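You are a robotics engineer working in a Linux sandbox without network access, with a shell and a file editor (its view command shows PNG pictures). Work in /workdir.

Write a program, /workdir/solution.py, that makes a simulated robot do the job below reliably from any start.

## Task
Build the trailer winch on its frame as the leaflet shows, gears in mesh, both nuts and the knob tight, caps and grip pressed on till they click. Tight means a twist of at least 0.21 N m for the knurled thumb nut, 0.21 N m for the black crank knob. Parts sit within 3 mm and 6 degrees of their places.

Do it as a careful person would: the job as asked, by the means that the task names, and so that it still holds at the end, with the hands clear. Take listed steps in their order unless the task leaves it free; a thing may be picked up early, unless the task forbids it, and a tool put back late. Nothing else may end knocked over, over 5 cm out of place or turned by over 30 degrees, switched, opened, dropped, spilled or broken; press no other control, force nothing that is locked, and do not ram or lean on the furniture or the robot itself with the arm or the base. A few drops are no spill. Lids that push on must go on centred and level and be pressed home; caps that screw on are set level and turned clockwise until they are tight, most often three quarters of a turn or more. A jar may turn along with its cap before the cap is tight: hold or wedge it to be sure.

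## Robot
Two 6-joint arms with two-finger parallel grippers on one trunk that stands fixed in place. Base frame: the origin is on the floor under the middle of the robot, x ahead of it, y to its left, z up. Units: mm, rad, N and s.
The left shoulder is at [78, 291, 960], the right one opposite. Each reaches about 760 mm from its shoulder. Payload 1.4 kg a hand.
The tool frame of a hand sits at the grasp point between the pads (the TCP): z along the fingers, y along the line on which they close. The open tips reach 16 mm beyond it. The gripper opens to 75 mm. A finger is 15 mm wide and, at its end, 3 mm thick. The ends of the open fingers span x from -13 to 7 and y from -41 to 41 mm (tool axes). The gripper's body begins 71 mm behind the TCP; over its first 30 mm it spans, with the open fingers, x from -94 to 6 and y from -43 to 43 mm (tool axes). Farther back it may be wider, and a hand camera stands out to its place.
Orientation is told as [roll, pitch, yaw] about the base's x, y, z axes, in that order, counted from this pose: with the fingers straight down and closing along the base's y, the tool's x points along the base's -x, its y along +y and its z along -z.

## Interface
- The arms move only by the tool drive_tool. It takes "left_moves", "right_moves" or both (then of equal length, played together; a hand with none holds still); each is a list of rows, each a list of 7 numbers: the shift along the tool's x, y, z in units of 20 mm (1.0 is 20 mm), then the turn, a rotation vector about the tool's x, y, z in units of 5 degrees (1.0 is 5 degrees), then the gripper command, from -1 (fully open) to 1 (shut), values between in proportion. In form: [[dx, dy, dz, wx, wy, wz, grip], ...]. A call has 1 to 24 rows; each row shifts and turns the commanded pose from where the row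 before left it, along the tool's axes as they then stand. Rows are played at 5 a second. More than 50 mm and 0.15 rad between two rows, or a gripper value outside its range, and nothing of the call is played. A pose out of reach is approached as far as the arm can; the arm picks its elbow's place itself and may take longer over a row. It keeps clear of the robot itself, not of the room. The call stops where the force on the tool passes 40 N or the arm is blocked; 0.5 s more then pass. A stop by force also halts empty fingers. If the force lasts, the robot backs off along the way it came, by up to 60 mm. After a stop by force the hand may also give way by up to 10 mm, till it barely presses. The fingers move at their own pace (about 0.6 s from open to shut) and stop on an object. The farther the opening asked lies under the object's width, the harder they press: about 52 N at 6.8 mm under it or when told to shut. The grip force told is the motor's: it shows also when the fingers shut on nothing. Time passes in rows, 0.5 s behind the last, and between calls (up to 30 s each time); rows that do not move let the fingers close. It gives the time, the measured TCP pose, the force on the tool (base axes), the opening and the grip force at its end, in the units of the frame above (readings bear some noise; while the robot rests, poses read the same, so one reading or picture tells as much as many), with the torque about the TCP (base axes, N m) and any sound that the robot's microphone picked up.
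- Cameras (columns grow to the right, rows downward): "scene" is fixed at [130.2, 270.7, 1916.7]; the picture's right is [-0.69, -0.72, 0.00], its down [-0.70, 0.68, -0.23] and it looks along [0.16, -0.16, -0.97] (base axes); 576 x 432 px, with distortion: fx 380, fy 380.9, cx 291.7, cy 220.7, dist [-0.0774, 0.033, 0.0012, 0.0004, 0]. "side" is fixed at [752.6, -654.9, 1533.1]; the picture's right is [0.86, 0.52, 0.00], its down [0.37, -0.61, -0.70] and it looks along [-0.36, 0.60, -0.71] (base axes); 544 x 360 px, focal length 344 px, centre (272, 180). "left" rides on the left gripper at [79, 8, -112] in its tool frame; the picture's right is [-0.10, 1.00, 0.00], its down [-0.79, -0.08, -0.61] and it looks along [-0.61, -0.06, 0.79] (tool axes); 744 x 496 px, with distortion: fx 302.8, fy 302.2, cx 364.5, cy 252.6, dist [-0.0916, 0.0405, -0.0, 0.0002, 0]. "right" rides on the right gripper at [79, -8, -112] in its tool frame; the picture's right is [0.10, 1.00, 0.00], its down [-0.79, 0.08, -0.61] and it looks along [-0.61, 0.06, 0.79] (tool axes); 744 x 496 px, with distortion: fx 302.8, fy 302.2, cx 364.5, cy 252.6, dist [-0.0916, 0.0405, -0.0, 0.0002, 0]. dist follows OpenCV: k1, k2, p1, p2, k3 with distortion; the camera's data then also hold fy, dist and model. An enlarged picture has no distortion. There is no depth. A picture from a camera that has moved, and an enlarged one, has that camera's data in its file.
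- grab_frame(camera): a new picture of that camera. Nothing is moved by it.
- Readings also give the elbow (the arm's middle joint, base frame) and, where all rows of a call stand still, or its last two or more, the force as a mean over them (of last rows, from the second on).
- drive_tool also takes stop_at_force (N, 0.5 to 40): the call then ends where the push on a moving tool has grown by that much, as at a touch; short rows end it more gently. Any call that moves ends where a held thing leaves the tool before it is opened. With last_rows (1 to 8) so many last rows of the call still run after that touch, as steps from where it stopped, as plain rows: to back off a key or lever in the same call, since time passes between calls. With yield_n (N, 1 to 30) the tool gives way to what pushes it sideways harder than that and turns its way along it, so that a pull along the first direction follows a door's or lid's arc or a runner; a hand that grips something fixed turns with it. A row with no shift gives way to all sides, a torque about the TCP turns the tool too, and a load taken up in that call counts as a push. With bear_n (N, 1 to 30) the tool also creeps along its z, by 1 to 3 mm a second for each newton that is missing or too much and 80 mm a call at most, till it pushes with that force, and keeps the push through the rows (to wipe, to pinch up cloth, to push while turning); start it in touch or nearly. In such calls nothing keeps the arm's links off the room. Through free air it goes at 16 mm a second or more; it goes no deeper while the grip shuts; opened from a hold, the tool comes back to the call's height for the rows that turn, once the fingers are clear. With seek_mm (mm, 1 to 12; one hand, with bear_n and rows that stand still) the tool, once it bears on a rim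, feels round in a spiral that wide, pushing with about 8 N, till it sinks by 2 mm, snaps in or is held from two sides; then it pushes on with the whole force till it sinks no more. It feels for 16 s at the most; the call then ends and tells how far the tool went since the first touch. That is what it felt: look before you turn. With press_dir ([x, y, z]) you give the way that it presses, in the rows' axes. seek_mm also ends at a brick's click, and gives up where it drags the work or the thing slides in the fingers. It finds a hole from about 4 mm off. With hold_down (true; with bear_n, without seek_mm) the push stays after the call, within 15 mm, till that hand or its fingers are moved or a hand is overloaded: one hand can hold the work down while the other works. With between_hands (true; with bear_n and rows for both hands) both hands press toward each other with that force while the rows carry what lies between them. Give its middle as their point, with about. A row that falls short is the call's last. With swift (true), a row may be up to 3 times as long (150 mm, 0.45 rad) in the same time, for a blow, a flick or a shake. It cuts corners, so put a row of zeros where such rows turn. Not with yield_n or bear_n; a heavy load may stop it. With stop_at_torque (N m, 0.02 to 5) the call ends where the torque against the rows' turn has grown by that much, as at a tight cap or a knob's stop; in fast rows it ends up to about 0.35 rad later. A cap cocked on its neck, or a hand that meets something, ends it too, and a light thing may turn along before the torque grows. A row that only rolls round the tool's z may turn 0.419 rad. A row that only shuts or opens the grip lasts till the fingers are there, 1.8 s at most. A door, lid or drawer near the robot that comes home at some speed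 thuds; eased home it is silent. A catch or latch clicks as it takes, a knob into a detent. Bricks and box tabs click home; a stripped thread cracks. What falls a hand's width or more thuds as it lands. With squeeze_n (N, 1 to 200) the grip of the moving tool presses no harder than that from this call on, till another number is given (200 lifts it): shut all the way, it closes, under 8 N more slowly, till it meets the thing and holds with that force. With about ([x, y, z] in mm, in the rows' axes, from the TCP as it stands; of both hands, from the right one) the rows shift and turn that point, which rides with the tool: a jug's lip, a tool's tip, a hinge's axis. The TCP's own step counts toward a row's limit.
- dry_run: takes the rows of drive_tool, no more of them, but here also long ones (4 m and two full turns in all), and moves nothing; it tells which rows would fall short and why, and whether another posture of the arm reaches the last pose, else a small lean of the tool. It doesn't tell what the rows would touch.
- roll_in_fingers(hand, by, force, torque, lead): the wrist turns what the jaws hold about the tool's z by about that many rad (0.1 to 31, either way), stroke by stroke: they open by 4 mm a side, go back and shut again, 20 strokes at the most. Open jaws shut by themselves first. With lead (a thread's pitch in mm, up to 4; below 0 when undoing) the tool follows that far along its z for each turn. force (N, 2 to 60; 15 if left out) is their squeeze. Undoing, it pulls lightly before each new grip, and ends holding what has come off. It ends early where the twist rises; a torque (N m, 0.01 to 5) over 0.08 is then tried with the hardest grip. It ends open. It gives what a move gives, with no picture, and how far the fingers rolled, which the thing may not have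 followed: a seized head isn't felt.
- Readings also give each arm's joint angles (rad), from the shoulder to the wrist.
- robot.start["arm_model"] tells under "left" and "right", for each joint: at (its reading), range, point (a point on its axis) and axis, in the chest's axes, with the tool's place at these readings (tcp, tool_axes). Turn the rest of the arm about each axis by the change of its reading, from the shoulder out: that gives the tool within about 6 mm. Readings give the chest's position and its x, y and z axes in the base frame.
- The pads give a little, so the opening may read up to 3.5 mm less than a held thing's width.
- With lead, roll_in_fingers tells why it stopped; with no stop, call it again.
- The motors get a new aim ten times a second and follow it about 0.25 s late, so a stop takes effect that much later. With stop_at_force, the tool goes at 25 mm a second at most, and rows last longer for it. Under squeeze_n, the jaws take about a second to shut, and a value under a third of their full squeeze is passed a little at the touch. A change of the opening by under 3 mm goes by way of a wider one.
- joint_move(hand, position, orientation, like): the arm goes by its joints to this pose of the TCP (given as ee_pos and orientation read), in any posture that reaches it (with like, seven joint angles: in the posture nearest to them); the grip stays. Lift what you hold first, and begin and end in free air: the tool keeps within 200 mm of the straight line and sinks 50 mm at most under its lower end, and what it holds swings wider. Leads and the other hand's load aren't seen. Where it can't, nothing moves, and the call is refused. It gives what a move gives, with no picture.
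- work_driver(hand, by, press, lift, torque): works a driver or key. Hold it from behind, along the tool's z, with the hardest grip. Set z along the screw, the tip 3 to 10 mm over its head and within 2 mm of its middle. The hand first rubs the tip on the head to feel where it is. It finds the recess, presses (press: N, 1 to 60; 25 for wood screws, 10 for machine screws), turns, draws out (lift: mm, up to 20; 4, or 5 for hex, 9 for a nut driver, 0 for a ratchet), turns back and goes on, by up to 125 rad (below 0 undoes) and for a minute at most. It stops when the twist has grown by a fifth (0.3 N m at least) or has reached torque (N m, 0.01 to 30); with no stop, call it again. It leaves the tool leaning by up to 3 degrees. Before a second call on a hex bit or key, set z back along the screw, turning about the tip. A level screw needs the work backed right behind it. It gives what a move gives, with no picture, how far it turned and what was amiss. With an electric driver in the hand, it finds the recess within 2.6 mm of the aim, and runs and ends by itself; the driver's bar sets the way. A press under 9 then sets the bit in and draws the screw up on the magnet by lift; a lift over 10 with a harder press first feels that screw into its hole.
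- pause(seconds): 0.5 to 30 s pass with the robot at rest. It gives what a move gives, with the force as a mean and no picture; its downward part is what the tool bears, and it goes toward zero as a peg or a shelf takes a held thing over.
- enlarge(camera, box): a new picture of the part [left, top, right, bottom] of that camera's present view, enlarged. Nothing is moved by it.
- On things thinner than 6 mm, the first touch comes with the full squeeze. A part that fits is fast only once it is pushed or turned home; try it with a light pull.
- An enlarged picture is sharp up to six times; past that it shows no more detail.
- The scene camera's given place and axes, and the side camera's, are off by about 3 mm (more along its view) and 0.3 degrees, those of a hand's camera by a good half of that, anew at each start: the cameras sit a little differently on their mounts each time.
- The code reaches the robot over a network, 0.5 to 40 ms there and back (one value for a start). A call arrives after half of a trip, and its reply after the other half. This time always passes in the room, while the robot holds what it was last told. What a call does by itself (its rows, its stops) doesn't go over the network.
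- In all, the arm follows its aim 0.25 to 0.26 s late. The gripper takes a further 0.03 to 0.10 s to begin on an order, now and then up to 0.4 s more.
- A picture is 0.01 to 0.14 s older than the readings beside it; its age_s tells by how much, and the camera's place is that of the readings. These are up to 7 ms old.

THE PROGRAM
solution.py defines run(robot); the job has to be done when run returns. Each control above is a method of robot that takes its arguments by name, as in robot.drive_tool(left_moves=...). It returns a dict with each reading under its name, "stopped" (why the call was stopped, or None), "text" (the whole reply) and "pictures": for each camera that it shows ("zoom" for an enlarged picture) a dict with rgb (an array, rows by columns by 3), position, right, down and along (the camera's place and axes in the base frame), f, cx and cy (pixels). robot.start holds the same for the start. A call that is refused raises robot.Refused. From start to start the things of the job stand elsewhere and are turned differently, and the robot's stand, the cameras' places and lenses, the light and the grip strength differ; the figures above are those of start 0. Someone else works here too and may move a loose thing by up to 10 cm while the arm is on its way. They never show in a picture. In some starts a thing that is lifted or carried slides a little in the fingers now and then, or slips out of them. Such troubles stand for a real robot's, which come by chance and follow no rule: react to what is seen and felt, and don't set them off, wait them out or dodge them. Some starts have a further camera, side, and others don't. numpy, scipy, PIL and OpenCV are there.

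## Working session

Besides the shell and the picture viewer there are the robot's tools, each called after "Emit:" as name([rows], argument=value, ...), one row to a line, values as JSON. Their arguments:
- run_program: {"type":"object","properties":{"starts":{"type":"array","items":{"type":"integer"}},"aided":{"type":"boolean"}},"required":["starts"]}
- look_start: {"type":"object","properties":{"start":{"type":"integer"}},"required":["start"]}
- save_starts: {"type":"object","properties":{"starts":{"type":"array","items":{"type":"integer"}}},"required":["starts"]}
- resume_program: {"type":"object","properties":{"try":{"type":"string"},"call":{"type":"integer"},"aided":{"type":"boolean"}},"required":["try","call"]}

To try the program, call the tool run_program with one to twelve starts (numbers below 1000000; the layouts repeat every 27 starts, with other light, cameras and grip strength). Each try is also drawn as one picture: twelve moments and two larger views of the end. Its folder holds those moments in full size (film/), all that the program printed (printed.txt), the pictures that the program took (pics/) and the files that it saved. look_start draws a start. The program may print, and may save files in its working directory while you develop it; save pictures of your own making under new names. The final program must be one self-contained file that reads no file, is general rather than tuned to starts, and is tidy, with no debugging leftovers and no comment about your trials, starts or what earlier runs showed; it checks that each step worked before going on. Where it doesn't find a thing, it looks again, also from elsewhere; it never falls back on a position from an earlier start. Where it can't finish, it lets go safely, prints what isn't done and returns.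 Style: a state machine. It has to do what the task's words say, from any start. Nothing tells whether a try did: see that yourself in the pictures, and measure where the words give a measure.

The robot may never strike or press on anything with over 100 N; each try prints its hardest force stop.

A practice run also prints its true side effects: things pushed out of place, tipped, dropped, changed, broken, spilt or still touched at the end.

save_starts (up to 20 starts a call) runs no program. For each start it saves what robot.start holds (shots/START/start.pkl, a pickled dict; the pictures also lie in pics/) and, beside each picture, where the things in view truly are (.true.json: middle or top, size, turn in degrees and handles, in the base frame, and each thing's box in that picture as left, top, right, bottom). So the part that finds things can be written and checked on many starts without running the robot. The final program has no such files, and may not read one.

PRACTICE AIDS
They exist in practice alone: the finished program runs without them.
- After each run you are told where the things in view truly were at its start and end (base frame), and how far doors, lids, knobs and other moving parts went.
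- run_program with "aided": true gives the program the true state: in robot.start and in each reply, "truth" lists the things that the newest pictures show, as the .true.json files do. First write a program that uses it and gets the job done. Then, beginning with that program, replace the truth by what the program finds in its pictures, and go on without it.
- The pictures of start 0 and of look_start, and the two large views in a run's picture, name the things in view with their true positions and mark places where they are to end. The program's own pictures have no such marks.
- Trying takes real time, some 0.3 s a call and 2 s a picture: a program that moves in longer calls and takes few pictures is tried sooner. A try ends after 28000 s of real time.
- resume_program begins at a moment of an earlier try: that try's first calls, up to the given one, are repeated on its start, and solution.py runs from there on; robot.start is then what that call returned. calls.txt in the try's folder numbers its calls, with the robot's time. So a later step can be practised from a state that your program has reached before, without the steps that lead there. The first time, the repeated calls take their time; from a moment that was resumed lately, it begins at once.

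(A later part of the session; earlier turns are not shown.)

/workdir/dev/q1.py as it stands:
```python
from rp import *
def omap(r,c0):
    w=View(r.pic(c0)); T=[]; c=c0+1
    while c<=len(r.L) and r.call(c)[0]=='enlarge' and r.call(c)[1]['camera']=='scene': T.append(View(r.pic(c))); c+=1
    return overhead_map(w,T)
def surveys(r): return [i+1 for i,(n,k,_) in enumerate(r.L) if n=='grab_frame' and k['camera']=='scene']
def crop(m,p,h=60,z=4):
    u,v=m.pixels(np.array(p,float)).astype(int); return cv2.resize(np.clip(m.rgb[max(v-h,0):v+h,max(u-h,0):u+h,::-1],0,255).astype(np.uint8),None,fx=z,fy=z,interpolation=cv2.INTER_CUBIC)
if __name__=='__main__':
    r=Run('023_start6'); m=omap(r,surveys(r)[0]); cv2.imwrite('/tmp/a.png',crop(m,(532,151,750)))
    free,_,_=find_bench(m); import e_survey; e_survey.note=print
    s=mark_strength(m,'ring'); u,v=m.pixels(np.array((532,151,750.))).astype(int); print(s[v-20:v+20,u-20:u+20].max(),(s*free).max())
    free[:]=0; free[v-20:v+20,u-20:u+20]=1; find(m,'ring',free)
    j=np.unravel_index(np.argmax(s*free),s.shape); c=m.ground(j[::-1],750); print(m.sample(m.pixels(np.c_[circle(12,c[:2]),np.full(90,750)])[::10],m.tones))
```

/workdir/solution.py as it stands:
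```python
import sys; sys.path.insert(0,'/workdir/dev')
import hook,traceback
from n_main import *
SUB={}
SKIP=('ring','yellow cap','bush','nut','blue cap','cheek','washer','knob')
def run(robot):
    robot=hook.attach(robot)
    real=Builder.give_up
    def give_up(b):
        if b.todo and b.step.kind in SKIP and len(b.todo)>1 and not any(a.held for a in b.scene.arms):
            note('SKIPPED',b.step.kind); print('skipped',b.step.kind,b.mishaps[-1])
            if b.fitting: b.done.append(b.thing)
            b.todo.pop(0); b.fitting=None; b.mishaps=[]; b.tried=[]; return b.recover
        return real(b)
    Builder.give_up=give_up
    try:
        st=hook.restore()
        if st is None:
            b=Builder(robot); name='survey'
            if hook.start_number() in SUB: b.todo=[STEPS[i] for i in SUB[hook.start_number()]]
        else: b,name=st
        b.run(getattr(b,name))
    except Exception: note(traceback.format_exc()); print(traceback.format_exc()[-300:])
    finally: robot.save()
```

View /workdir/view/k004.png

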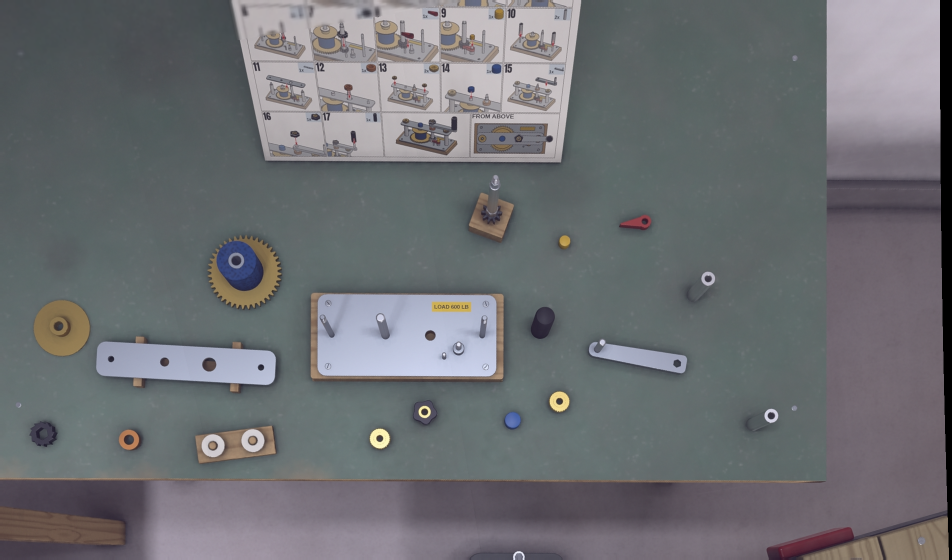

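```bash
cd /workdir; wc -l src/*.py; cat src/d_vision.py
```

```text
   166 src/a_geometry.py
   190 src/b_shapes.py
   211 src/c_parts.py
   222 src/d_vision.py
   202 src/e_survey.py
    64 src/f_tracker.py
   360 src/g_arm.py
   276 src/h_scene.py
   162 src/i_routes.py
   424 src/j_plans.py
    82 src/k_steps.py
   368 src/l_skills.py
   236 src/m_fastening.py
   236 src/n_main.py
  3199 total
from c_parts import *


# ------------------------------------------------------------------ vision

# Ranges of log(red / green), log(green / blue) and log(brightness), less the bench's.
COLOURS = {
    "bench": [((-0.04, 0.035), (-0.055, 0.035), (-3, 0.3))],
    "white": [((0.01, 0.14), (-0.18, 0.03), (0.1, 3))],
    "black": [((0.08, 0.22), (-0.38, -0.08), (-3, 0.15))],
    "steel": [((0.04, 0.22), (-0.38, -0.05), (-3, 3))],
    "red": [((0.38, 1.3), (-0.2, 0.05), (-3, 3))],
    "blue": [((-0.5, 0.0), (-0.9, -0.3), (-3, 3))],
    "yellow": [((0.04, 0.33), (0.35, 1.1), (-3, 3))],
    "wood": [((0.2, 0.33), (0.12, 0.26), (-3, 3))],
    "brass": [((0.02, 0.55), (0.2, 0.55), (-3, 3)), ((0.0, 0.35), (-0.18, 0.45), (0.22, 3))],
}


class View:
    """A picture with its lens, and the pose that its camera is believed to have."""

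    def __init__(self, picture):
        self.rgb = np.asarray(picture["rgb"], np.float32)
        self.size = np.array(self.rgb.shape[1::-1])
        self.focal = np.array([picture["f"], picture.get("fy", picture["f"])])
        self.centre = np.array([picture["cx"], picture["cy"]]) - 0.5
        self.dist = np.array(picture.get("dist", np.zeros(5)), float)
        u, _, v = np.linalg.svd(np.array([picture[k] for k in ("right", "down", "along")]).T)
        self.camera = pose(picture["position"], u @ v)
        self._grain = {}

    def shrink(self, share):
        size = np.rint(self.size * min(share, 1)).astype(int)
        self.rgb = cv2.resize(self.rgb, size, interpolation=cv2.INTER_AREA)
        self.focal = self.focal * size / self.size
        self.centre = (self.centre + 0.5) * size / self.size - 0.5
        self.size = size

    def pixels(self, points):
        return self.lens(apply(inv(self.camera), points))

    def lens(self, local):
        xy = local[..., :2] / np.maximum(local[..., 2:], 1.0)
        if self.dist.any():
            k1, k2, p1, p2, k3 = self.dist
            x, y = xy[..., 0], xy[..., 1]
            r2 = np.minimum(x * x + y * y, 9)
            gain = 1 + r2 * (k1 + r2 * (k2 + r2 * k3))
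            xy = np.stack([x * gain + 2 * p1 * x * y + p2 * (r2 + 2 * x * x),
                           y * gain + p1 * (r2 + 2 * y * y) + 2 * p2 * x * y], -1)
        return xy * self.focal + self.centre

    def ground(self, pixels, z):
        """Where the rays through these pixels of an undistorted picture reach that height."""
        xy = (np.asarray(pixels, float) - self.centre) / self.focal
        rays = np.concatenate([xy, np.ones_like(xy[..., :1])], -1) @ self.camera[:3, :3].T
        return self.camera[:3, 3] + rays * (z - self.camera[2, 3]) / rays[..., 2:]

    def inside(self, pixels, margin=4):
        return np.all((pixels >= margin) & (pixels <= self.size - 1 - margin), -1)

    def sample(self, pixels, image=None):
        grid = np.asarray(pixels, np.float32).reshape(len(pixels), -1, 2)
        out = cv2.remap(self.rgb if image is None else image, grid, None,
                        cv2.INTER_LINEAR, borderMode=cv2.BORDER_REPLICATE)
        return out.reshape(*pixels.shape[:-1], -1)

    def tones(self):
        red, green, blue = np.log(cv2.blur(self.rgb, (3, 3)) + 8).transpose(2, 0, 1)
        tones = np.dstack([red - green, green - blue, (red + green + blue) / 3])
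        few = tones[::4, ::4].reshape(-1, 3)
        bench = (few[:, 0] < 0.02) & (few[:, 1] > 0.02) & (few[:, 1] - few[:, 0] > 0.1)
        return tones - np.median(few[bench] if bench.any() else few, 0)

    @staticmethod
    def likeness(tones, colour):
        """How much these tones are of that colour, from 0 to 1."""
        beyond = [functools.reduce(np.maximum, (np.maximum(low - tones[..., i], tones[..., i] - high)
                                                for i, (low, high) in enumerate(box)))
                  for box in COLOURS[colour]]
        return np.clip(1 - np.min(beyond, 0) / 0.03, 0, 1)

    def colour_match(self, thing):
        return np.mean([
            self.likeness(self.sample(self.pixels(apply(thing.pose, points)), self.tones),
                          colour).mean() for colour, points in thing.shape.patches] or [1])

    def edge_field(self):
        """Sharp edges at each pixel, as cos and sin of the doubled angle; shadows are soft."""
        field = sharp = 0
        for channel in cv2.split(cv2.GaussianBlur(self.rgb, (0, 0), 0.9)):
            gx, gy = (cv2.Sobel(channel, -1, *order, scale=0.125) for order in ((1, 0), (0, 1)))
            field += np.dstack([gx * gx - gy * gy, 2 * gx * gy])
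            sharp += sum(g * (g - 1.15 * cv2.GaussianBlur(g, (0, 0), 2.5)) for g in (gx, gy))
        sharp = np.maximum(sharp, 0)
        peak = cv2.dilate(sharp, np.ones((3, 3), np.uint8))
        return unit(field) * (sharp / (peak + 12.0))[..., None]

    def grain(self, blur):
        if blur not in self._grain:
            self._grain[blur] = cv2.GaussianBlur(self.edge_field, (0, 0), blur) * (0.6 + 0.7 * blur)
        return self._grain[blur]

    def edges_of(self, things, others=(), gap=3.0):
        """The things' edges that show in this picture: points, directions and owners."""
        eye = self.camera[:3, 3]
        found = [(np.zeros((0, 3)), np.zeros((0, 3)), np.zeros(0, int))]
        for index, thing in enumerate(things):
            points, ways = thing.shape.edges_from(apply(inv(thing.pose), eye))
            points, ways = apply(thing.pose, points), ways @ thing.pose[:3, :3].T
            at = self.pixels(points)
            keep = self.inside(at) & ((points - eye) @ self.camera[:3, 2] > 25)
            run = norm(self.pixels(points + ways * thing.shape.spacing) - at) * keep
            keep &= np.diff(np.floor(np.cumsum(run) / gap), prepend=0) > 0
            found.append((points[keep], ways[keep], np.full(keep.sum(), index)))
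        points, ways, owner = (np.concatenate(part) for part in zip(*found))
        for index, thing in enumerate([*things, *(t for t in others if t not in things)]):
            back = inv(thing.pose)
            keep = ~thing.shape.hides(apply(back, points), apply(back, eye), -0.3)
            points, ways, owner = points[keep], ways[keep], owner[keep]
        return points, ways, owner

    def normals(self, points, ways):
        at = self.pixels(points)
        along = unit(self.pixels(points + ways * 0.2) - at)
        return at, along[..., ::-1] * (1, -1)

    def support(self, points, ways, blur=0.8):
        """How well the picture bears out each edge point, from -1 to 1."""
        at, n = self.normals(points, ways)
        field = self.sample(at, self.grain(blur))
        agree = field[..., 0] * (n[..., 0] ** 2 - n[..., 1] ** 2) + field[..., 1] * 2 * n.prod(-1)
        return np.minimum(agree, 1) * self.inside(at, 1)

    def backing(self, thing, others=(), blur=0.8):
        points, ways, _ = self.edges_of([thing], others)
        return self.support(points, ways, blur).mean() if len(points) > 8 else 0.0

    def crossings(self, at, normal, reach):
        """Offset of the likeliest edge across each point, and how sure that is."""
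        steps = np.arange(-reach - 2, reach + 2.1, 0.5)
        line = at[:, None] + normal[:, None] * steps[:, None]
        along = normal[:, None, ::-1] * (1, -1)
        profile = sum(self.sample(line + along * k) for k in (-1.2, 0, 1.2)) / 3
        slope = norm(profile[:, 3:] - profile[:, :-3])
        left, middle, right = slope[:, :-2], slope[:, 1:-1], slope[:, 2:]
        bend = np.minimum(left - 2 * middle + right, -1e-3)
        offset = steps[2:-3] + 0.25 + np.clip(0.25 * (left - right) / bend, -0.25, 0.25)
        merit = np.where((middle >= left) & (middle > right), middle, 0)
        choice = np.argmax(merit ** 0.7 * np.exp(-1.2 * (offset / reach) ** 2), 1)
        rows = np.arange(len(at))
        strength = merit[rows, choice]
        return offset[rows, choice], strength ** 2 / (strength ** 2 + 14.0 ** 2)


@dataclass
class Fit:
    step: np.ndarray      # moves the edges, in the pivot's axes, onto the picture's
    spread: np.ndarray    # the covariance that is left
    support: float


def edge_slopes(view, points, ways, pivot):
    """How many pixels each edge point moves across its edge with a motion about the pivot."""
    at, normal = view.normals(points, ways)
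    probes = np.diag([0.01] * 3 + [1e-4] * 3)
    return np.stack([np.sum((view.pixels(apply(pivot @ nudge(d) @ inv(pivot), points)) - at)
                            * normal, 1) / d.max() for d in probes], 1)


def search(view, points, ways, pivot, doubt):
    """The motion about the pivot, within the doubt, that lays the edges best on the picture."""
    thin = np.s_[::len(points) // 200 + 1]
    points, ways = points[thin], ways[thin]
    root = np.linalg.cholesky(doubt)
    _, sizes, modes = np.linalg.svd(edge_slopes(view, points, ways, pivot) @ root, False)
    sizes = np.maximum(sizes / np.sqrt(len(points)), 1e-6)
    stride = 1.2
    while np.prod(2 * np.rint(3 * sizes / stride) + 1) > 5000:
        stride *= 1.2
    counts = np.rint(3 * sizes / stride)
    tries = np.array(list(itertools.product(*(np.arange(-n, n + 1) for n in counts))))
    tries = tries * stride / sizes
    local, local_ways = apply(inv(pivot), points), ways @ pivot[:3, :3]
    while True:
        steps = tries @ modes @ root.T
        axes = (pivot[:3, :3] @ Rotation.from_rotvec(steps[:, 3:]).as_matrix()).transpose(0, 2, 1)
        support = view.support(local @ axes + apply(pivot, steps[:, None, :3]),
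                               local_ways @ axes, max(round(0.7 * stride), 0.8)).mean(1)
        order = np.argsort(0.003 * np.sum(tries ** 2, 1) - support)[:40]
        if stride < 1.3:
            return steps[order[0]]
        stride /= 2
        splits = [(-1, 1) if size > stride / 4 else (0,) for size in sizes]
        offsets = np.array(list(itertools.product(*splits))) * stride / sizes / 2
        tries = (tries[order, None] + offsets).reshape(-1, 6)


def align(view, points, ways, pivot, doubt, step, reaches=(4, 3, 2, 2)):
    """Refines a motion about the pivot that moves the edges, as one body, onto the picture's."""
    prior = np.linalg.inv(doubt)

    def moved():
        motion = pivot @ nudge(step) @ inv(pivot)
        return apply(motion, points), ways @ motion[:3, :3].T

    for reach in reaches:
        at, normal = view.normals(*moved())
        offset, sure = view.crossings(at, normal, reach)
        sure = sure * view.inside(at, 2)
        slopes = edge_slopes(view, *moved(), pivot @ pose(step[:3]))
        change = np.zeros(6)
        for scale in (0.6, 0.35, 0.25, 0.25):
            rest = (offset - slopes @ change) / (scale * reach)
            weighted = slopes.T * sure / (1 + rest ** 2 / 2) ** 2
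            information = weighted @ slopes + prior
            change = np.linalg.solve(information, weighted @ offset - prior @ step)
        step = step + change
    return Fit(step, np.linalg.inv(information), float(view.support(*moved()).mean()))
```

```bash
cd /workdir; cat dev/v8.py; cat dev/build.py; ls dev dev/maps | head -120
```

```text
from q1 import *
import glob
out=[]
for d in sorted(glob.glob('/workdir/runs/034_*'))+sorted(glob.glob('/workdir/runs/027_*')):
    r=Run(d.split('/')[-1]); m=omap(r,surveys(r)[0]); p=m.rgb[500:900:4,400:1400:4].reshape(-1,3); l=np.log(np.median(p,0)+8)
    row=[np.median(p,0),(l[:2]-l[1:]).round(2)]
    for h in('left','right'):
        c=[i+1 for i,(n,k,_) in enumerate(r.L) if n=='grab_frame' and k['camera']==h]
        if c: v=View(r.pic(c[0])); L=np.log(cv2.blur(v.rgb,(3,3))+8)[9,9]; row.append((L[:2]-L[1:]-v.tones[9,9,:2]).round(2))
    print(d[-3:],*row)
    if '242' in d: cv2.imwrite('../view/k004.png',cv2.resize(m.rgb[...,::-1].clip(0,255).astype(np.uint8),None,fx=.5,fy=.5,interpolation=3))
"""Joins src/ into one file without the development lines."""
import ast,glob,re,sys
parts=[]
for f in sorted(glob.glob('/workdir/src/[a-z]_*.py')):
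    text=open(f).read(); lines=text.split('\n'); drop=set()
    for n in ast.walk(ast.parse(text)):
        if isinstance(n,ast.Expr) and isinstance(n.value,ast.Call) and getattr(n.value.func,'id','') in('note','show','checkpoint'):
            drop|=set(range(n.lineno-1,n.end_lineno))
    parts.append('\n'.join(l for i,l in enumerate(lines) if i not in drop and '# DEV' not in l and not re.match(r'from [a-z]_\w+ import \*',l)).strip('\n'))
s='\n\n\n'.join(parts)+'\n'
s=re.sub(r'\n{4,}','\n\n\n',s); s=re.sub(r'\n\n\n( +\S)',r'\n\n\1',s)
tree=ast.parse(s); out=sys.argv[1] if len(sys.argv)>1 else '/workdir/solution.py'; open(out,'w').write(s)
words=re.findall(r'\w+',s)
names=[n.name for n in ast.walk(tree) if isinstance(n,(ast.FunctionDef,ast.ClassDef))]+[t.id for n in tree.body if isinstance(n,ast.Assign) for t in ast.walk(n.targets[0]) if isinstance(t,ast.Name)]
print(len(s.split('\n')),'lines; longest',max(map(len,s.split('\n'))),'; unused:',[n for n in names if words.count(n)<2],'; leftovers:',[w for w in('note','show','checkpoint','quiet','DEV','report') if w+'(' in s])
top=[n.name for n in tree.body if isinstance(n,(ast.FunctionDef,ast.ClassDef))]; print('twice',{n for n in top if top.count(n)>1})
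for fn in ast.walk(tree):
    if isinstance(fn,ast.FunctionDef):
        st={n.id for n in ast.walk(fn) if isinstance(n,ast.Name) and isinstance(n.ctx,ast.Store)}; ld={n.id for n in ast.walk(fn) if isinstance(n,ast.Name) and isinstance(n.ctx,ast.Load)}
        if st-ld-{'_'}: print('unused local',fn.name,st-ld-{'_'})
        called={n.func.id for n in ast.walk(fn) if isinstance(n,ast.Call) and isinstance(n.func,ast.Name)}
        if (st|{a.arg for a in fn.args.args})&called&set(top): print('SHADOWED',fn.name,st&called&set(top))
dev:
__pycache__
arm0.py
bias.py
build.py
c1.py
c2.py
c3.py
c4.py
cam.py
drv.py
drv2.py
drv3.py
drv4.py
e1.py
e2.py
e3.py
e4.py
ed.py
fake.py
fing.py
g1.py
hook.py
ins.py
kin.py
leaf.py
m1.py
m2.py
m3.py
maps
mk_maps.py
n.sh
obs.py
ortho.py
p1.py
p2.py
q1.py
q2.py
q3.py
q4.py
q5.py
q6.py
q7.py
q8.py
r1.py
r2.py
r3.py
r4.py
r5.py
r6.py
r7.py
rp.py
s1.py
s2.py
sheet.py
shp.py
src_023
src_026
src_028
src_029
src_034
t1.pkl
t1.py
t2.py
t3.pkl
t3.py
t4.py
t5.py
t6.py
t7.py
t8.py
t9.py
tune.py
u1.py
u10.py
u2.py
u3.py
u4.py
u5.py
u6.py
u7.py
u8.py
util.py
v1.py
v2.py
v3.py
v4.py
v5.py
v6.py
v7.py
v8.py
w.sh
worlds
x.sh

dev/maps:
0.pkl
1.pkl
10.pkl
100.pkl
101.pkl
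102.pkl
103.pkl
104.pkl
105.pkl
106.pkl
107.pkl
108.pkl
109.pkl
11.pkl
110.pkl
111.pkl
12.pkl
13.pkl
14.pkl
15.pkl
16.pkl
18.pkl
19.pkl
2.pkl
```

```bash
cd /workdir; cat src/e_survey.py; cat dev/q1.py dev/u1.py; grep -n "tones\|colour_match" src/*.py | grep -v "^src/d_vision\|^src/e_survey"
```

```text
from d_vision import *

# ------------------------------------------------------------------ survey

AREA = np.array([[200.0, -560.0], [1000.0, 800.0]])
MAP_SCALE = 1.4    # pixels to a mm
# A round mark on each kind of thing: its middle, the radii of its edges, a colour and its radius.
MARKS = {
    "frame": ((*BEARING, 0), [7.25], "white", 45),
    "plate": ((*BEARING, 4), [9.85], "white", 17),
    "drum": ((0, 0, 51), [10.7, 27], "blue", 19),
    "cheek": ((0, 0, 2), [40], "brass", 30),
    "block": ((0, 0, 20), [], "wood", 21),
    "washer": ((0, 0, 2.5), [7.15, 16], "white", 11.5),
    "knob": ((0, 0, 16), [4.8, 8.4], "black", 11.5),
    "pawl": ((0, 0, 10), [4.55, 9], "red", 6.8),
    "bush": ((0, 0, 12.6), [7.3, 14], "brass", 10.2),
    "nut": ((0, 0, 14), [5, 14.2], "brass", 9),
    "tube": ((0, 0, 70), [4.6, 9.5], "white", 7),
    "crank": ((0, 0, 10), [5.5], "white", 9),
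    "ring": ((0, 0, 10), [8.5], "steel", 12),
    "blue cap": ((0, 0, 13), [11.3], "blue", 6),
    "yellow cap": ((0, 0, 11), [8], "yellow", 4),
    "grip": ((0, 0, 64), [13.2], "black", 8),
}


def overhead_map(whole, tiles):
    """The enlarged tiles joined into one picture, as a camera looking straight down sees it."""
    eye = whole.camera[:3, 3]
    height, width = np.rint(np.ptp(AREA, axis=0) * MAP_SCALE).astype(int)
    row, column = np.mgrid[4:height:8, 4:width:8] / MAP_SCALE
    ground = np.dstack([AREA[1, 0] - row, AREA[1, 1] - column, np.full(row.shape, BENCH_Z)])

    def pixels_in(view):
        return cv2.resize(view.pixels(ground).astype(np.float32), (width, height))

    at = pixels_in(whole)
    coarse, shown = whole.sample(at), whole.inside(at)
    rgb = coarse.copy()
    for tile in tiles:
        at = pixels_in(tile)
        inside = tile.inside(at, 1)
        if inside.any():
            rgb[inside] = tile.sample(at)[inside]
            rgb[inside] *= np.median((coarse[inside] + 1) / (rgb[inside] + 1), 0)
    cy, cx = (AREA[1] - eye[:2]) * MAP_SCALE
    rgb[~shown] = 0
    return View(dict(rgb=rgb, f=(eye[2] - BENCH_Z) * MAP_SCALE, cx=cx, cy=cy, position=eye,
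                     right=(0, -1, 0), down=(-1, 0, 0), along=(0, 0, -1)))


def mark_strength(view, kind):
    """How much each pixel of the map looks like the middle of that kind's mark."""
    (_, _, z), radii, colour, colour_radius = MARKS[kind]
    scale = view.focal[0] / (view.camera[2, 3] - BENCH_Z - z)
    half = int(max(*radii, colour_radius, 0) * scale) + 3
    y, x = np.mgrid[-half:half + 1, -half:half + 1]

    def ring(radius):
        weight = np.exp(-(np.hypot(x, y) - radius * scale) ** 2)
        return weight / weight.sum()

    def edge(radius):
        return sum(cv2.filter2D(view.grain(0.8)[..., i], -1, ring(radius) * wave(2 * np.arctan2(y, x)))
                   for i, wave in enumerate((np.cos, np.sin)))

    tint = cv2.filter2D(view.likeness(view.tones, colour), -1, ring(colour_radius))
    return functools.reduce(np.minimum, map(edge, radii), 1.0) * (0.2 + tint ** 2)


def best_yaw(view, thing, centre, others=(), yaws=None):
    """The thing's pose after that turn about an upright through `centre` which fits best."""
    if yaws is None:
        period = PERIODS.get(thing.kind, 0.01)
        yaws = np.arange(0, period, 1.5 / np.ptp(thing.shape.bounds[:, 0]))
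    poses = [turned(thing.pose, centre, rot(thing.pose[:3, 2] * yaw)) for yaw in yaws]
    return max(poses, key=lambda p: view.backing(Thing(thing.kind, p), others, 1.3))


def find(view, kind, free, floor):
    """What may be things of that kind, each with its merit, standing between the corners of that floor."""
    if kind not in MARKS:
        return []
    mark = np.array(MARKS[kind][0], float)
    strength = mark_strength(view, kind) * free * mask_of(view, floor + UP * mark[2])
    found, best = [], strength.max()
    while len(found) < 5 and strength.max() > 0.5 * best:
        row, column = np.unravel_index(np.argmax(strength), strength.shape)
        share = strength[row, column] / max(best, 0.4)
        cv2.circle(strength, (column, row), int(12 * MAP_SCALE), 0, -1)
        centre = view.ground((column, row), floor[0, 2] + mark[2])
        thing = Thing(kind, best_yaw(view, Thing(kind, pose(centre - mark)), centre))
        fit = align(view, *view.edges_of([thing], gap=1.5)[:2], thing.pose,
                    spread(2, 2, 0.01, 1e-4, 1e-4, 0.1), np.zeros(6))
        thing.correct(fit.step)
        found.append((share * fit.support * (0.3 + 0.7 * view.colour_match(thing)), thing))
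    note("find", kind, np.round([f[0] for f in found], 2))
    return found


def likeliest(found, count):
    return [thing for merit, thing in sorted(found, key=lambda f: -f[0])[:count] if merit > 0.2]


def hull_of(view, points):
    return cv2.convexHull(np.rint(view.pixels(points)).clip(-9999, 9999).astype(np.int32))


def mask_of(view, points):
    return cv2.fillConvexPoly(np.zeros(view.rgb.shape[:2], np.uint8), hull_of(view, points), 1)


def cover(view, free, thing):
    """Takes what the thing hides off the free part of the map."""
    rods = [[(*p, z) for p in circle(radius + 1, (x, y))[::4] for z in (foot, top)]
            for x, y, radius, foot, top in thing.shape.rods]
    boxes = [list(itertools.product(*box.reshape(2, 3).T)) for box in thing.shape.boxes]
    for corners in rods + boxes:
        cv2.fillConvexPoly(free, hull_of(view, apply(thing.pose, corners)), 0)


def beside(view, things):
    """The part of the map that these things leave free."""
    free = np.ones(view.rgb.shape[:2], np.uint8)
    for thing in things:
        cover(view, free, thing)
    return free


def outlines(mask, width):
    """The outlines of the mask's patches that are wider than that, the largest first."""
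    kernel = cv2.getStructuringElement(cv2.MORPH_ELLIPSE, (int(width * MAP_SCALE) | 1,) * 2)
    mask = cv2.morphologyEx(mask.astype(np.uint8), cv2.MORPH_OPEN, kernel)
    found, _ = cv2.findContours(mask, cv2.RETR_EXTERNAL, cv2.CHAIN_APPROX_NONE)
    return sorted(found, key=cv2.contourArea, reverse=True)


def standing_doubt(thing, shift, rise=0.15, lean=0.001):
    """The doubt about a thing that rests within about that shift of its place."""
    turn = 2 * shift / thing.shape.size if thing.fallen else shift / np.ptp(thing.shape.bounds[:, 0])
    carry = adjoint(pose(thing.shape.middle * thing.fallen, thing.pose[:3, :3].T))
    return carry @ spread(shift, shift, rise, lean, lean, turn if thing.kind in PERIODS or thing.fallen else 1e-3) @ carry.T


def lay_on(view, thing, mask, reach):
    """Shifts the thing, by up to `reach` pixels, until its silhouette best fills a patch of the mask.

    Gives how well it does so, up to 1.
    """
    silhouette = 1 - beside(view, [thing])
    x, y, width, height = cv2.boundingRect(silhouette)
    if not width:
        return 0.0
    inner = np.pad(silhouette[y:y + height, x:x + width], 8).astype(np.float32)
    outer = cv2.dilate(inner, None, iterations=8) - inner
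    middle = np.array([x + width / 2, y + height / 2]) - 0.5
    window = cv2.getRectSubPix(mask, inner.shape[::-1] + 2 * reach, middle, patchType=cv2.CV_32F)
    matches = cv2.matchTemplate(window, inner / inner.sum() - outer / outer.sum(), cv2.TM_CCORR)
    _, match, _, at = cv2.minMaxLoc(matches)
    before, after = view.ground([middle, middle + at - reach], thing.middle[2])
    thing.local = shifted(thing.local, after - before)
    return match


def find_fallen(view, kind, free):
    """What may be parts of that kind that have fallen over, each with its merit."""
    size, found = SHAPES[kind].size, []
    odd = free & (cv2.blur(view.likeness(view.tones, "bench"), (3, 3)) < 0.3)
    for outline, axes in itertools.product(outlines(odd, 7)[:12], FALLS.get(kind, [])):
        corner, extent = np.reshape(cv2.boundingRect(outline), (2, 2))
        if norm(extent) < 0.7 * size * MAP_SCALE:
            continue
        rest = resting(kind, axes)
        middle = view.ground(corner + extent / 2, BENCH_Z + Thing(kind, rest).middle[2])
        guesses = [Thing(kind, upright(*middle[:2], BENCH_Z, yaw) @ rest)
                   for yaw in np.arange(0, 2 * np.pi, min(0.26, 10 / size))]
        for thing in sorted(guesses, key=lambda guess: -lay_on(view, guess, odd, extent // 2))[:4]:
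            points, ways, _ = view.edges_of([thing], gap=1.5)
            if len(points) > 12:
                doubt = standing_doubt(thing, 1.5) + spread(0, 0, 0, 0, 0, 3 / size)
                fit = align(view, points, ways, thing.pose, doubt, search(view, points, ways, thing.pose, doubt))
                thing.correct(fit.step)
                found.append(((0.2 + 0.6 * fit.support) * lay_on(view, thing, odd, 0 * extent), thing))
    return found


def find_bench(view):
    """The corners of the bench's top, and the leaflet."""
    green = view.likeness(view.tones, "bench") > 0.5
    rim = cv2.convexHull(outlines(green, 8)[0])
    top = cv2.fillConvexPoly(np.zeros(green.shape, np.uint8), rim, 1)
    sheet = max(outlines(top & ~green, 30)[:2], key=lambda o: -o[:, 0, 1].mean())
    points = view.ground(sheet[:, 0], BENCH_Z)
    chords = [(a, b) for a, b in zip(points[::10], np.roll(points, -300, 0)[::10])
              if unit(b - a)[1] < -0.8]
    on_line = max((np.abs((points - a) @ unit(np.cross(UP, b - a))) < 2 for a, b in chords),
                  key=np.sum)
    foot = points[on_line]
    left, right = foot[np.argmax(foot[:, 1])], foot[np.argmin(foot[:, 1])]
    leaflet = Thing("leaflet", upright(*(left + right) / 2, bearing(right - left)))
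    return view.ground(cv2.boxPoints(cv2.minAreaRect(rim)), BENCH_Z), leaflet
from rp import *
def omap(r,c0):
    w=View(r.pic(c0)); T=[]; c=c0+1
    while c<=len(r.L) and r.call(c)[0]=='enlarge' and r.call(c)[1]['camera']=='scene': T.append(View(r.pic(c))); c+=1
    return overhead_map(w,T)
def surveys(r): return [i+1 for i,(n,k,_) in enumerate(r.L) if n=='grab_frame' and k['camera']=='scene']
def crop(m,p,h=60,z=4):
    u,v=m.pixels(np.array(p,float)).astype(int); return cv2.resize(np.clip(m.rgb[max(v-h,0):v+h,max(u-h,0):u+h,::-1],0,255).astype(np.uint8),None,fx=z,fy=z,interpolation=cv2.INTER_CUBIC)
if __name__=='__main__':
    r=Run('023_start6'); m=omap(r,surveys(r)[0]); cv2.imwrite('/tmp/a.png',crop(m,(532,151,750)))
    free,_,_=find_bench(m); import e_survey; e_survey.note=print
    s=mark_strength(m,'ring'); u,v=m.pixels(np.array((532,151,750.))).astype(int); print(s[v-20:v+20,u-20:u+20].max(),(s*free).max())
    free[:]=0; free[v-20:v+20,u-20:u+20]=1; find(m,'ring',free)
    j=np.unravel_index(np.argmax(s*free),s.shape); c=m.ground(j[::-1],750); print(m.sample(m.pixels(np.c_[circle(12,c[:2]),np.full(90,750)])[::10],m.tones))
from rp import *
import e_survey,h_scene,sys,time
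from hook import NAMES
def load(s):
    m,t=pickle.load(open(f'/workdir/dev/maps/{s}.pkl','rb')); m.rgb=cv2.imdecode(m.rgb,1).astype(np.float32); return m,t
def who(p,T):
    g=min(T,key=lambda g:norm(p[:2]-g['centre'][:2])); return g['name'] if norm(p[:2]-g['centre'][:2])<22 else '?'
ALL=sorted(int(f.split('/')[-1][:-4]) for f in glob.glob('/workdir/dev/maps/*.pkl'))
def centre(t): return apply(t.pose,({'pawl':-13,'crank':56}.get(t.kind,0),0,0))
if __name__=='__main__':
  out={}
  for s in [int(a) for a in sys.argv[1:]] or ALL:
    m,T=load(s); sc=Scene.__new__(Scene); sc.tracker=Tracker(); sc.things=[]; sc.overhead=lambda:m
    real=e_survey.find; L={}
    def f(view,kind,free,foot):
        F=real(view,kind,free,foot); L[kind]=sorted([(a,who(centre(t),T),t) for a,t in F],key=lambda x:-x[0]); return F
    h_scene.find=f; t0=time.time(); sc.survey('frame')
    row=''
    for k,F in L.items():
        n=1+(k in PAIRS); bad=k in NAMES and any(NAMES[k] not in x[1] for x in F[:n])
        a,b=F[n-1][0] if len(F)>=n else 0,F[n][0] if len(F)>n else 0
        if bad or a<.27 or b>.6*a: row+=' %s%s %.2f/%.2f'%('!!' if bad else '',k[:4],a,b)
    print(s,'%.0fs'%(time.time()-t0),row.replace('0.','.'),flush=True)
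```

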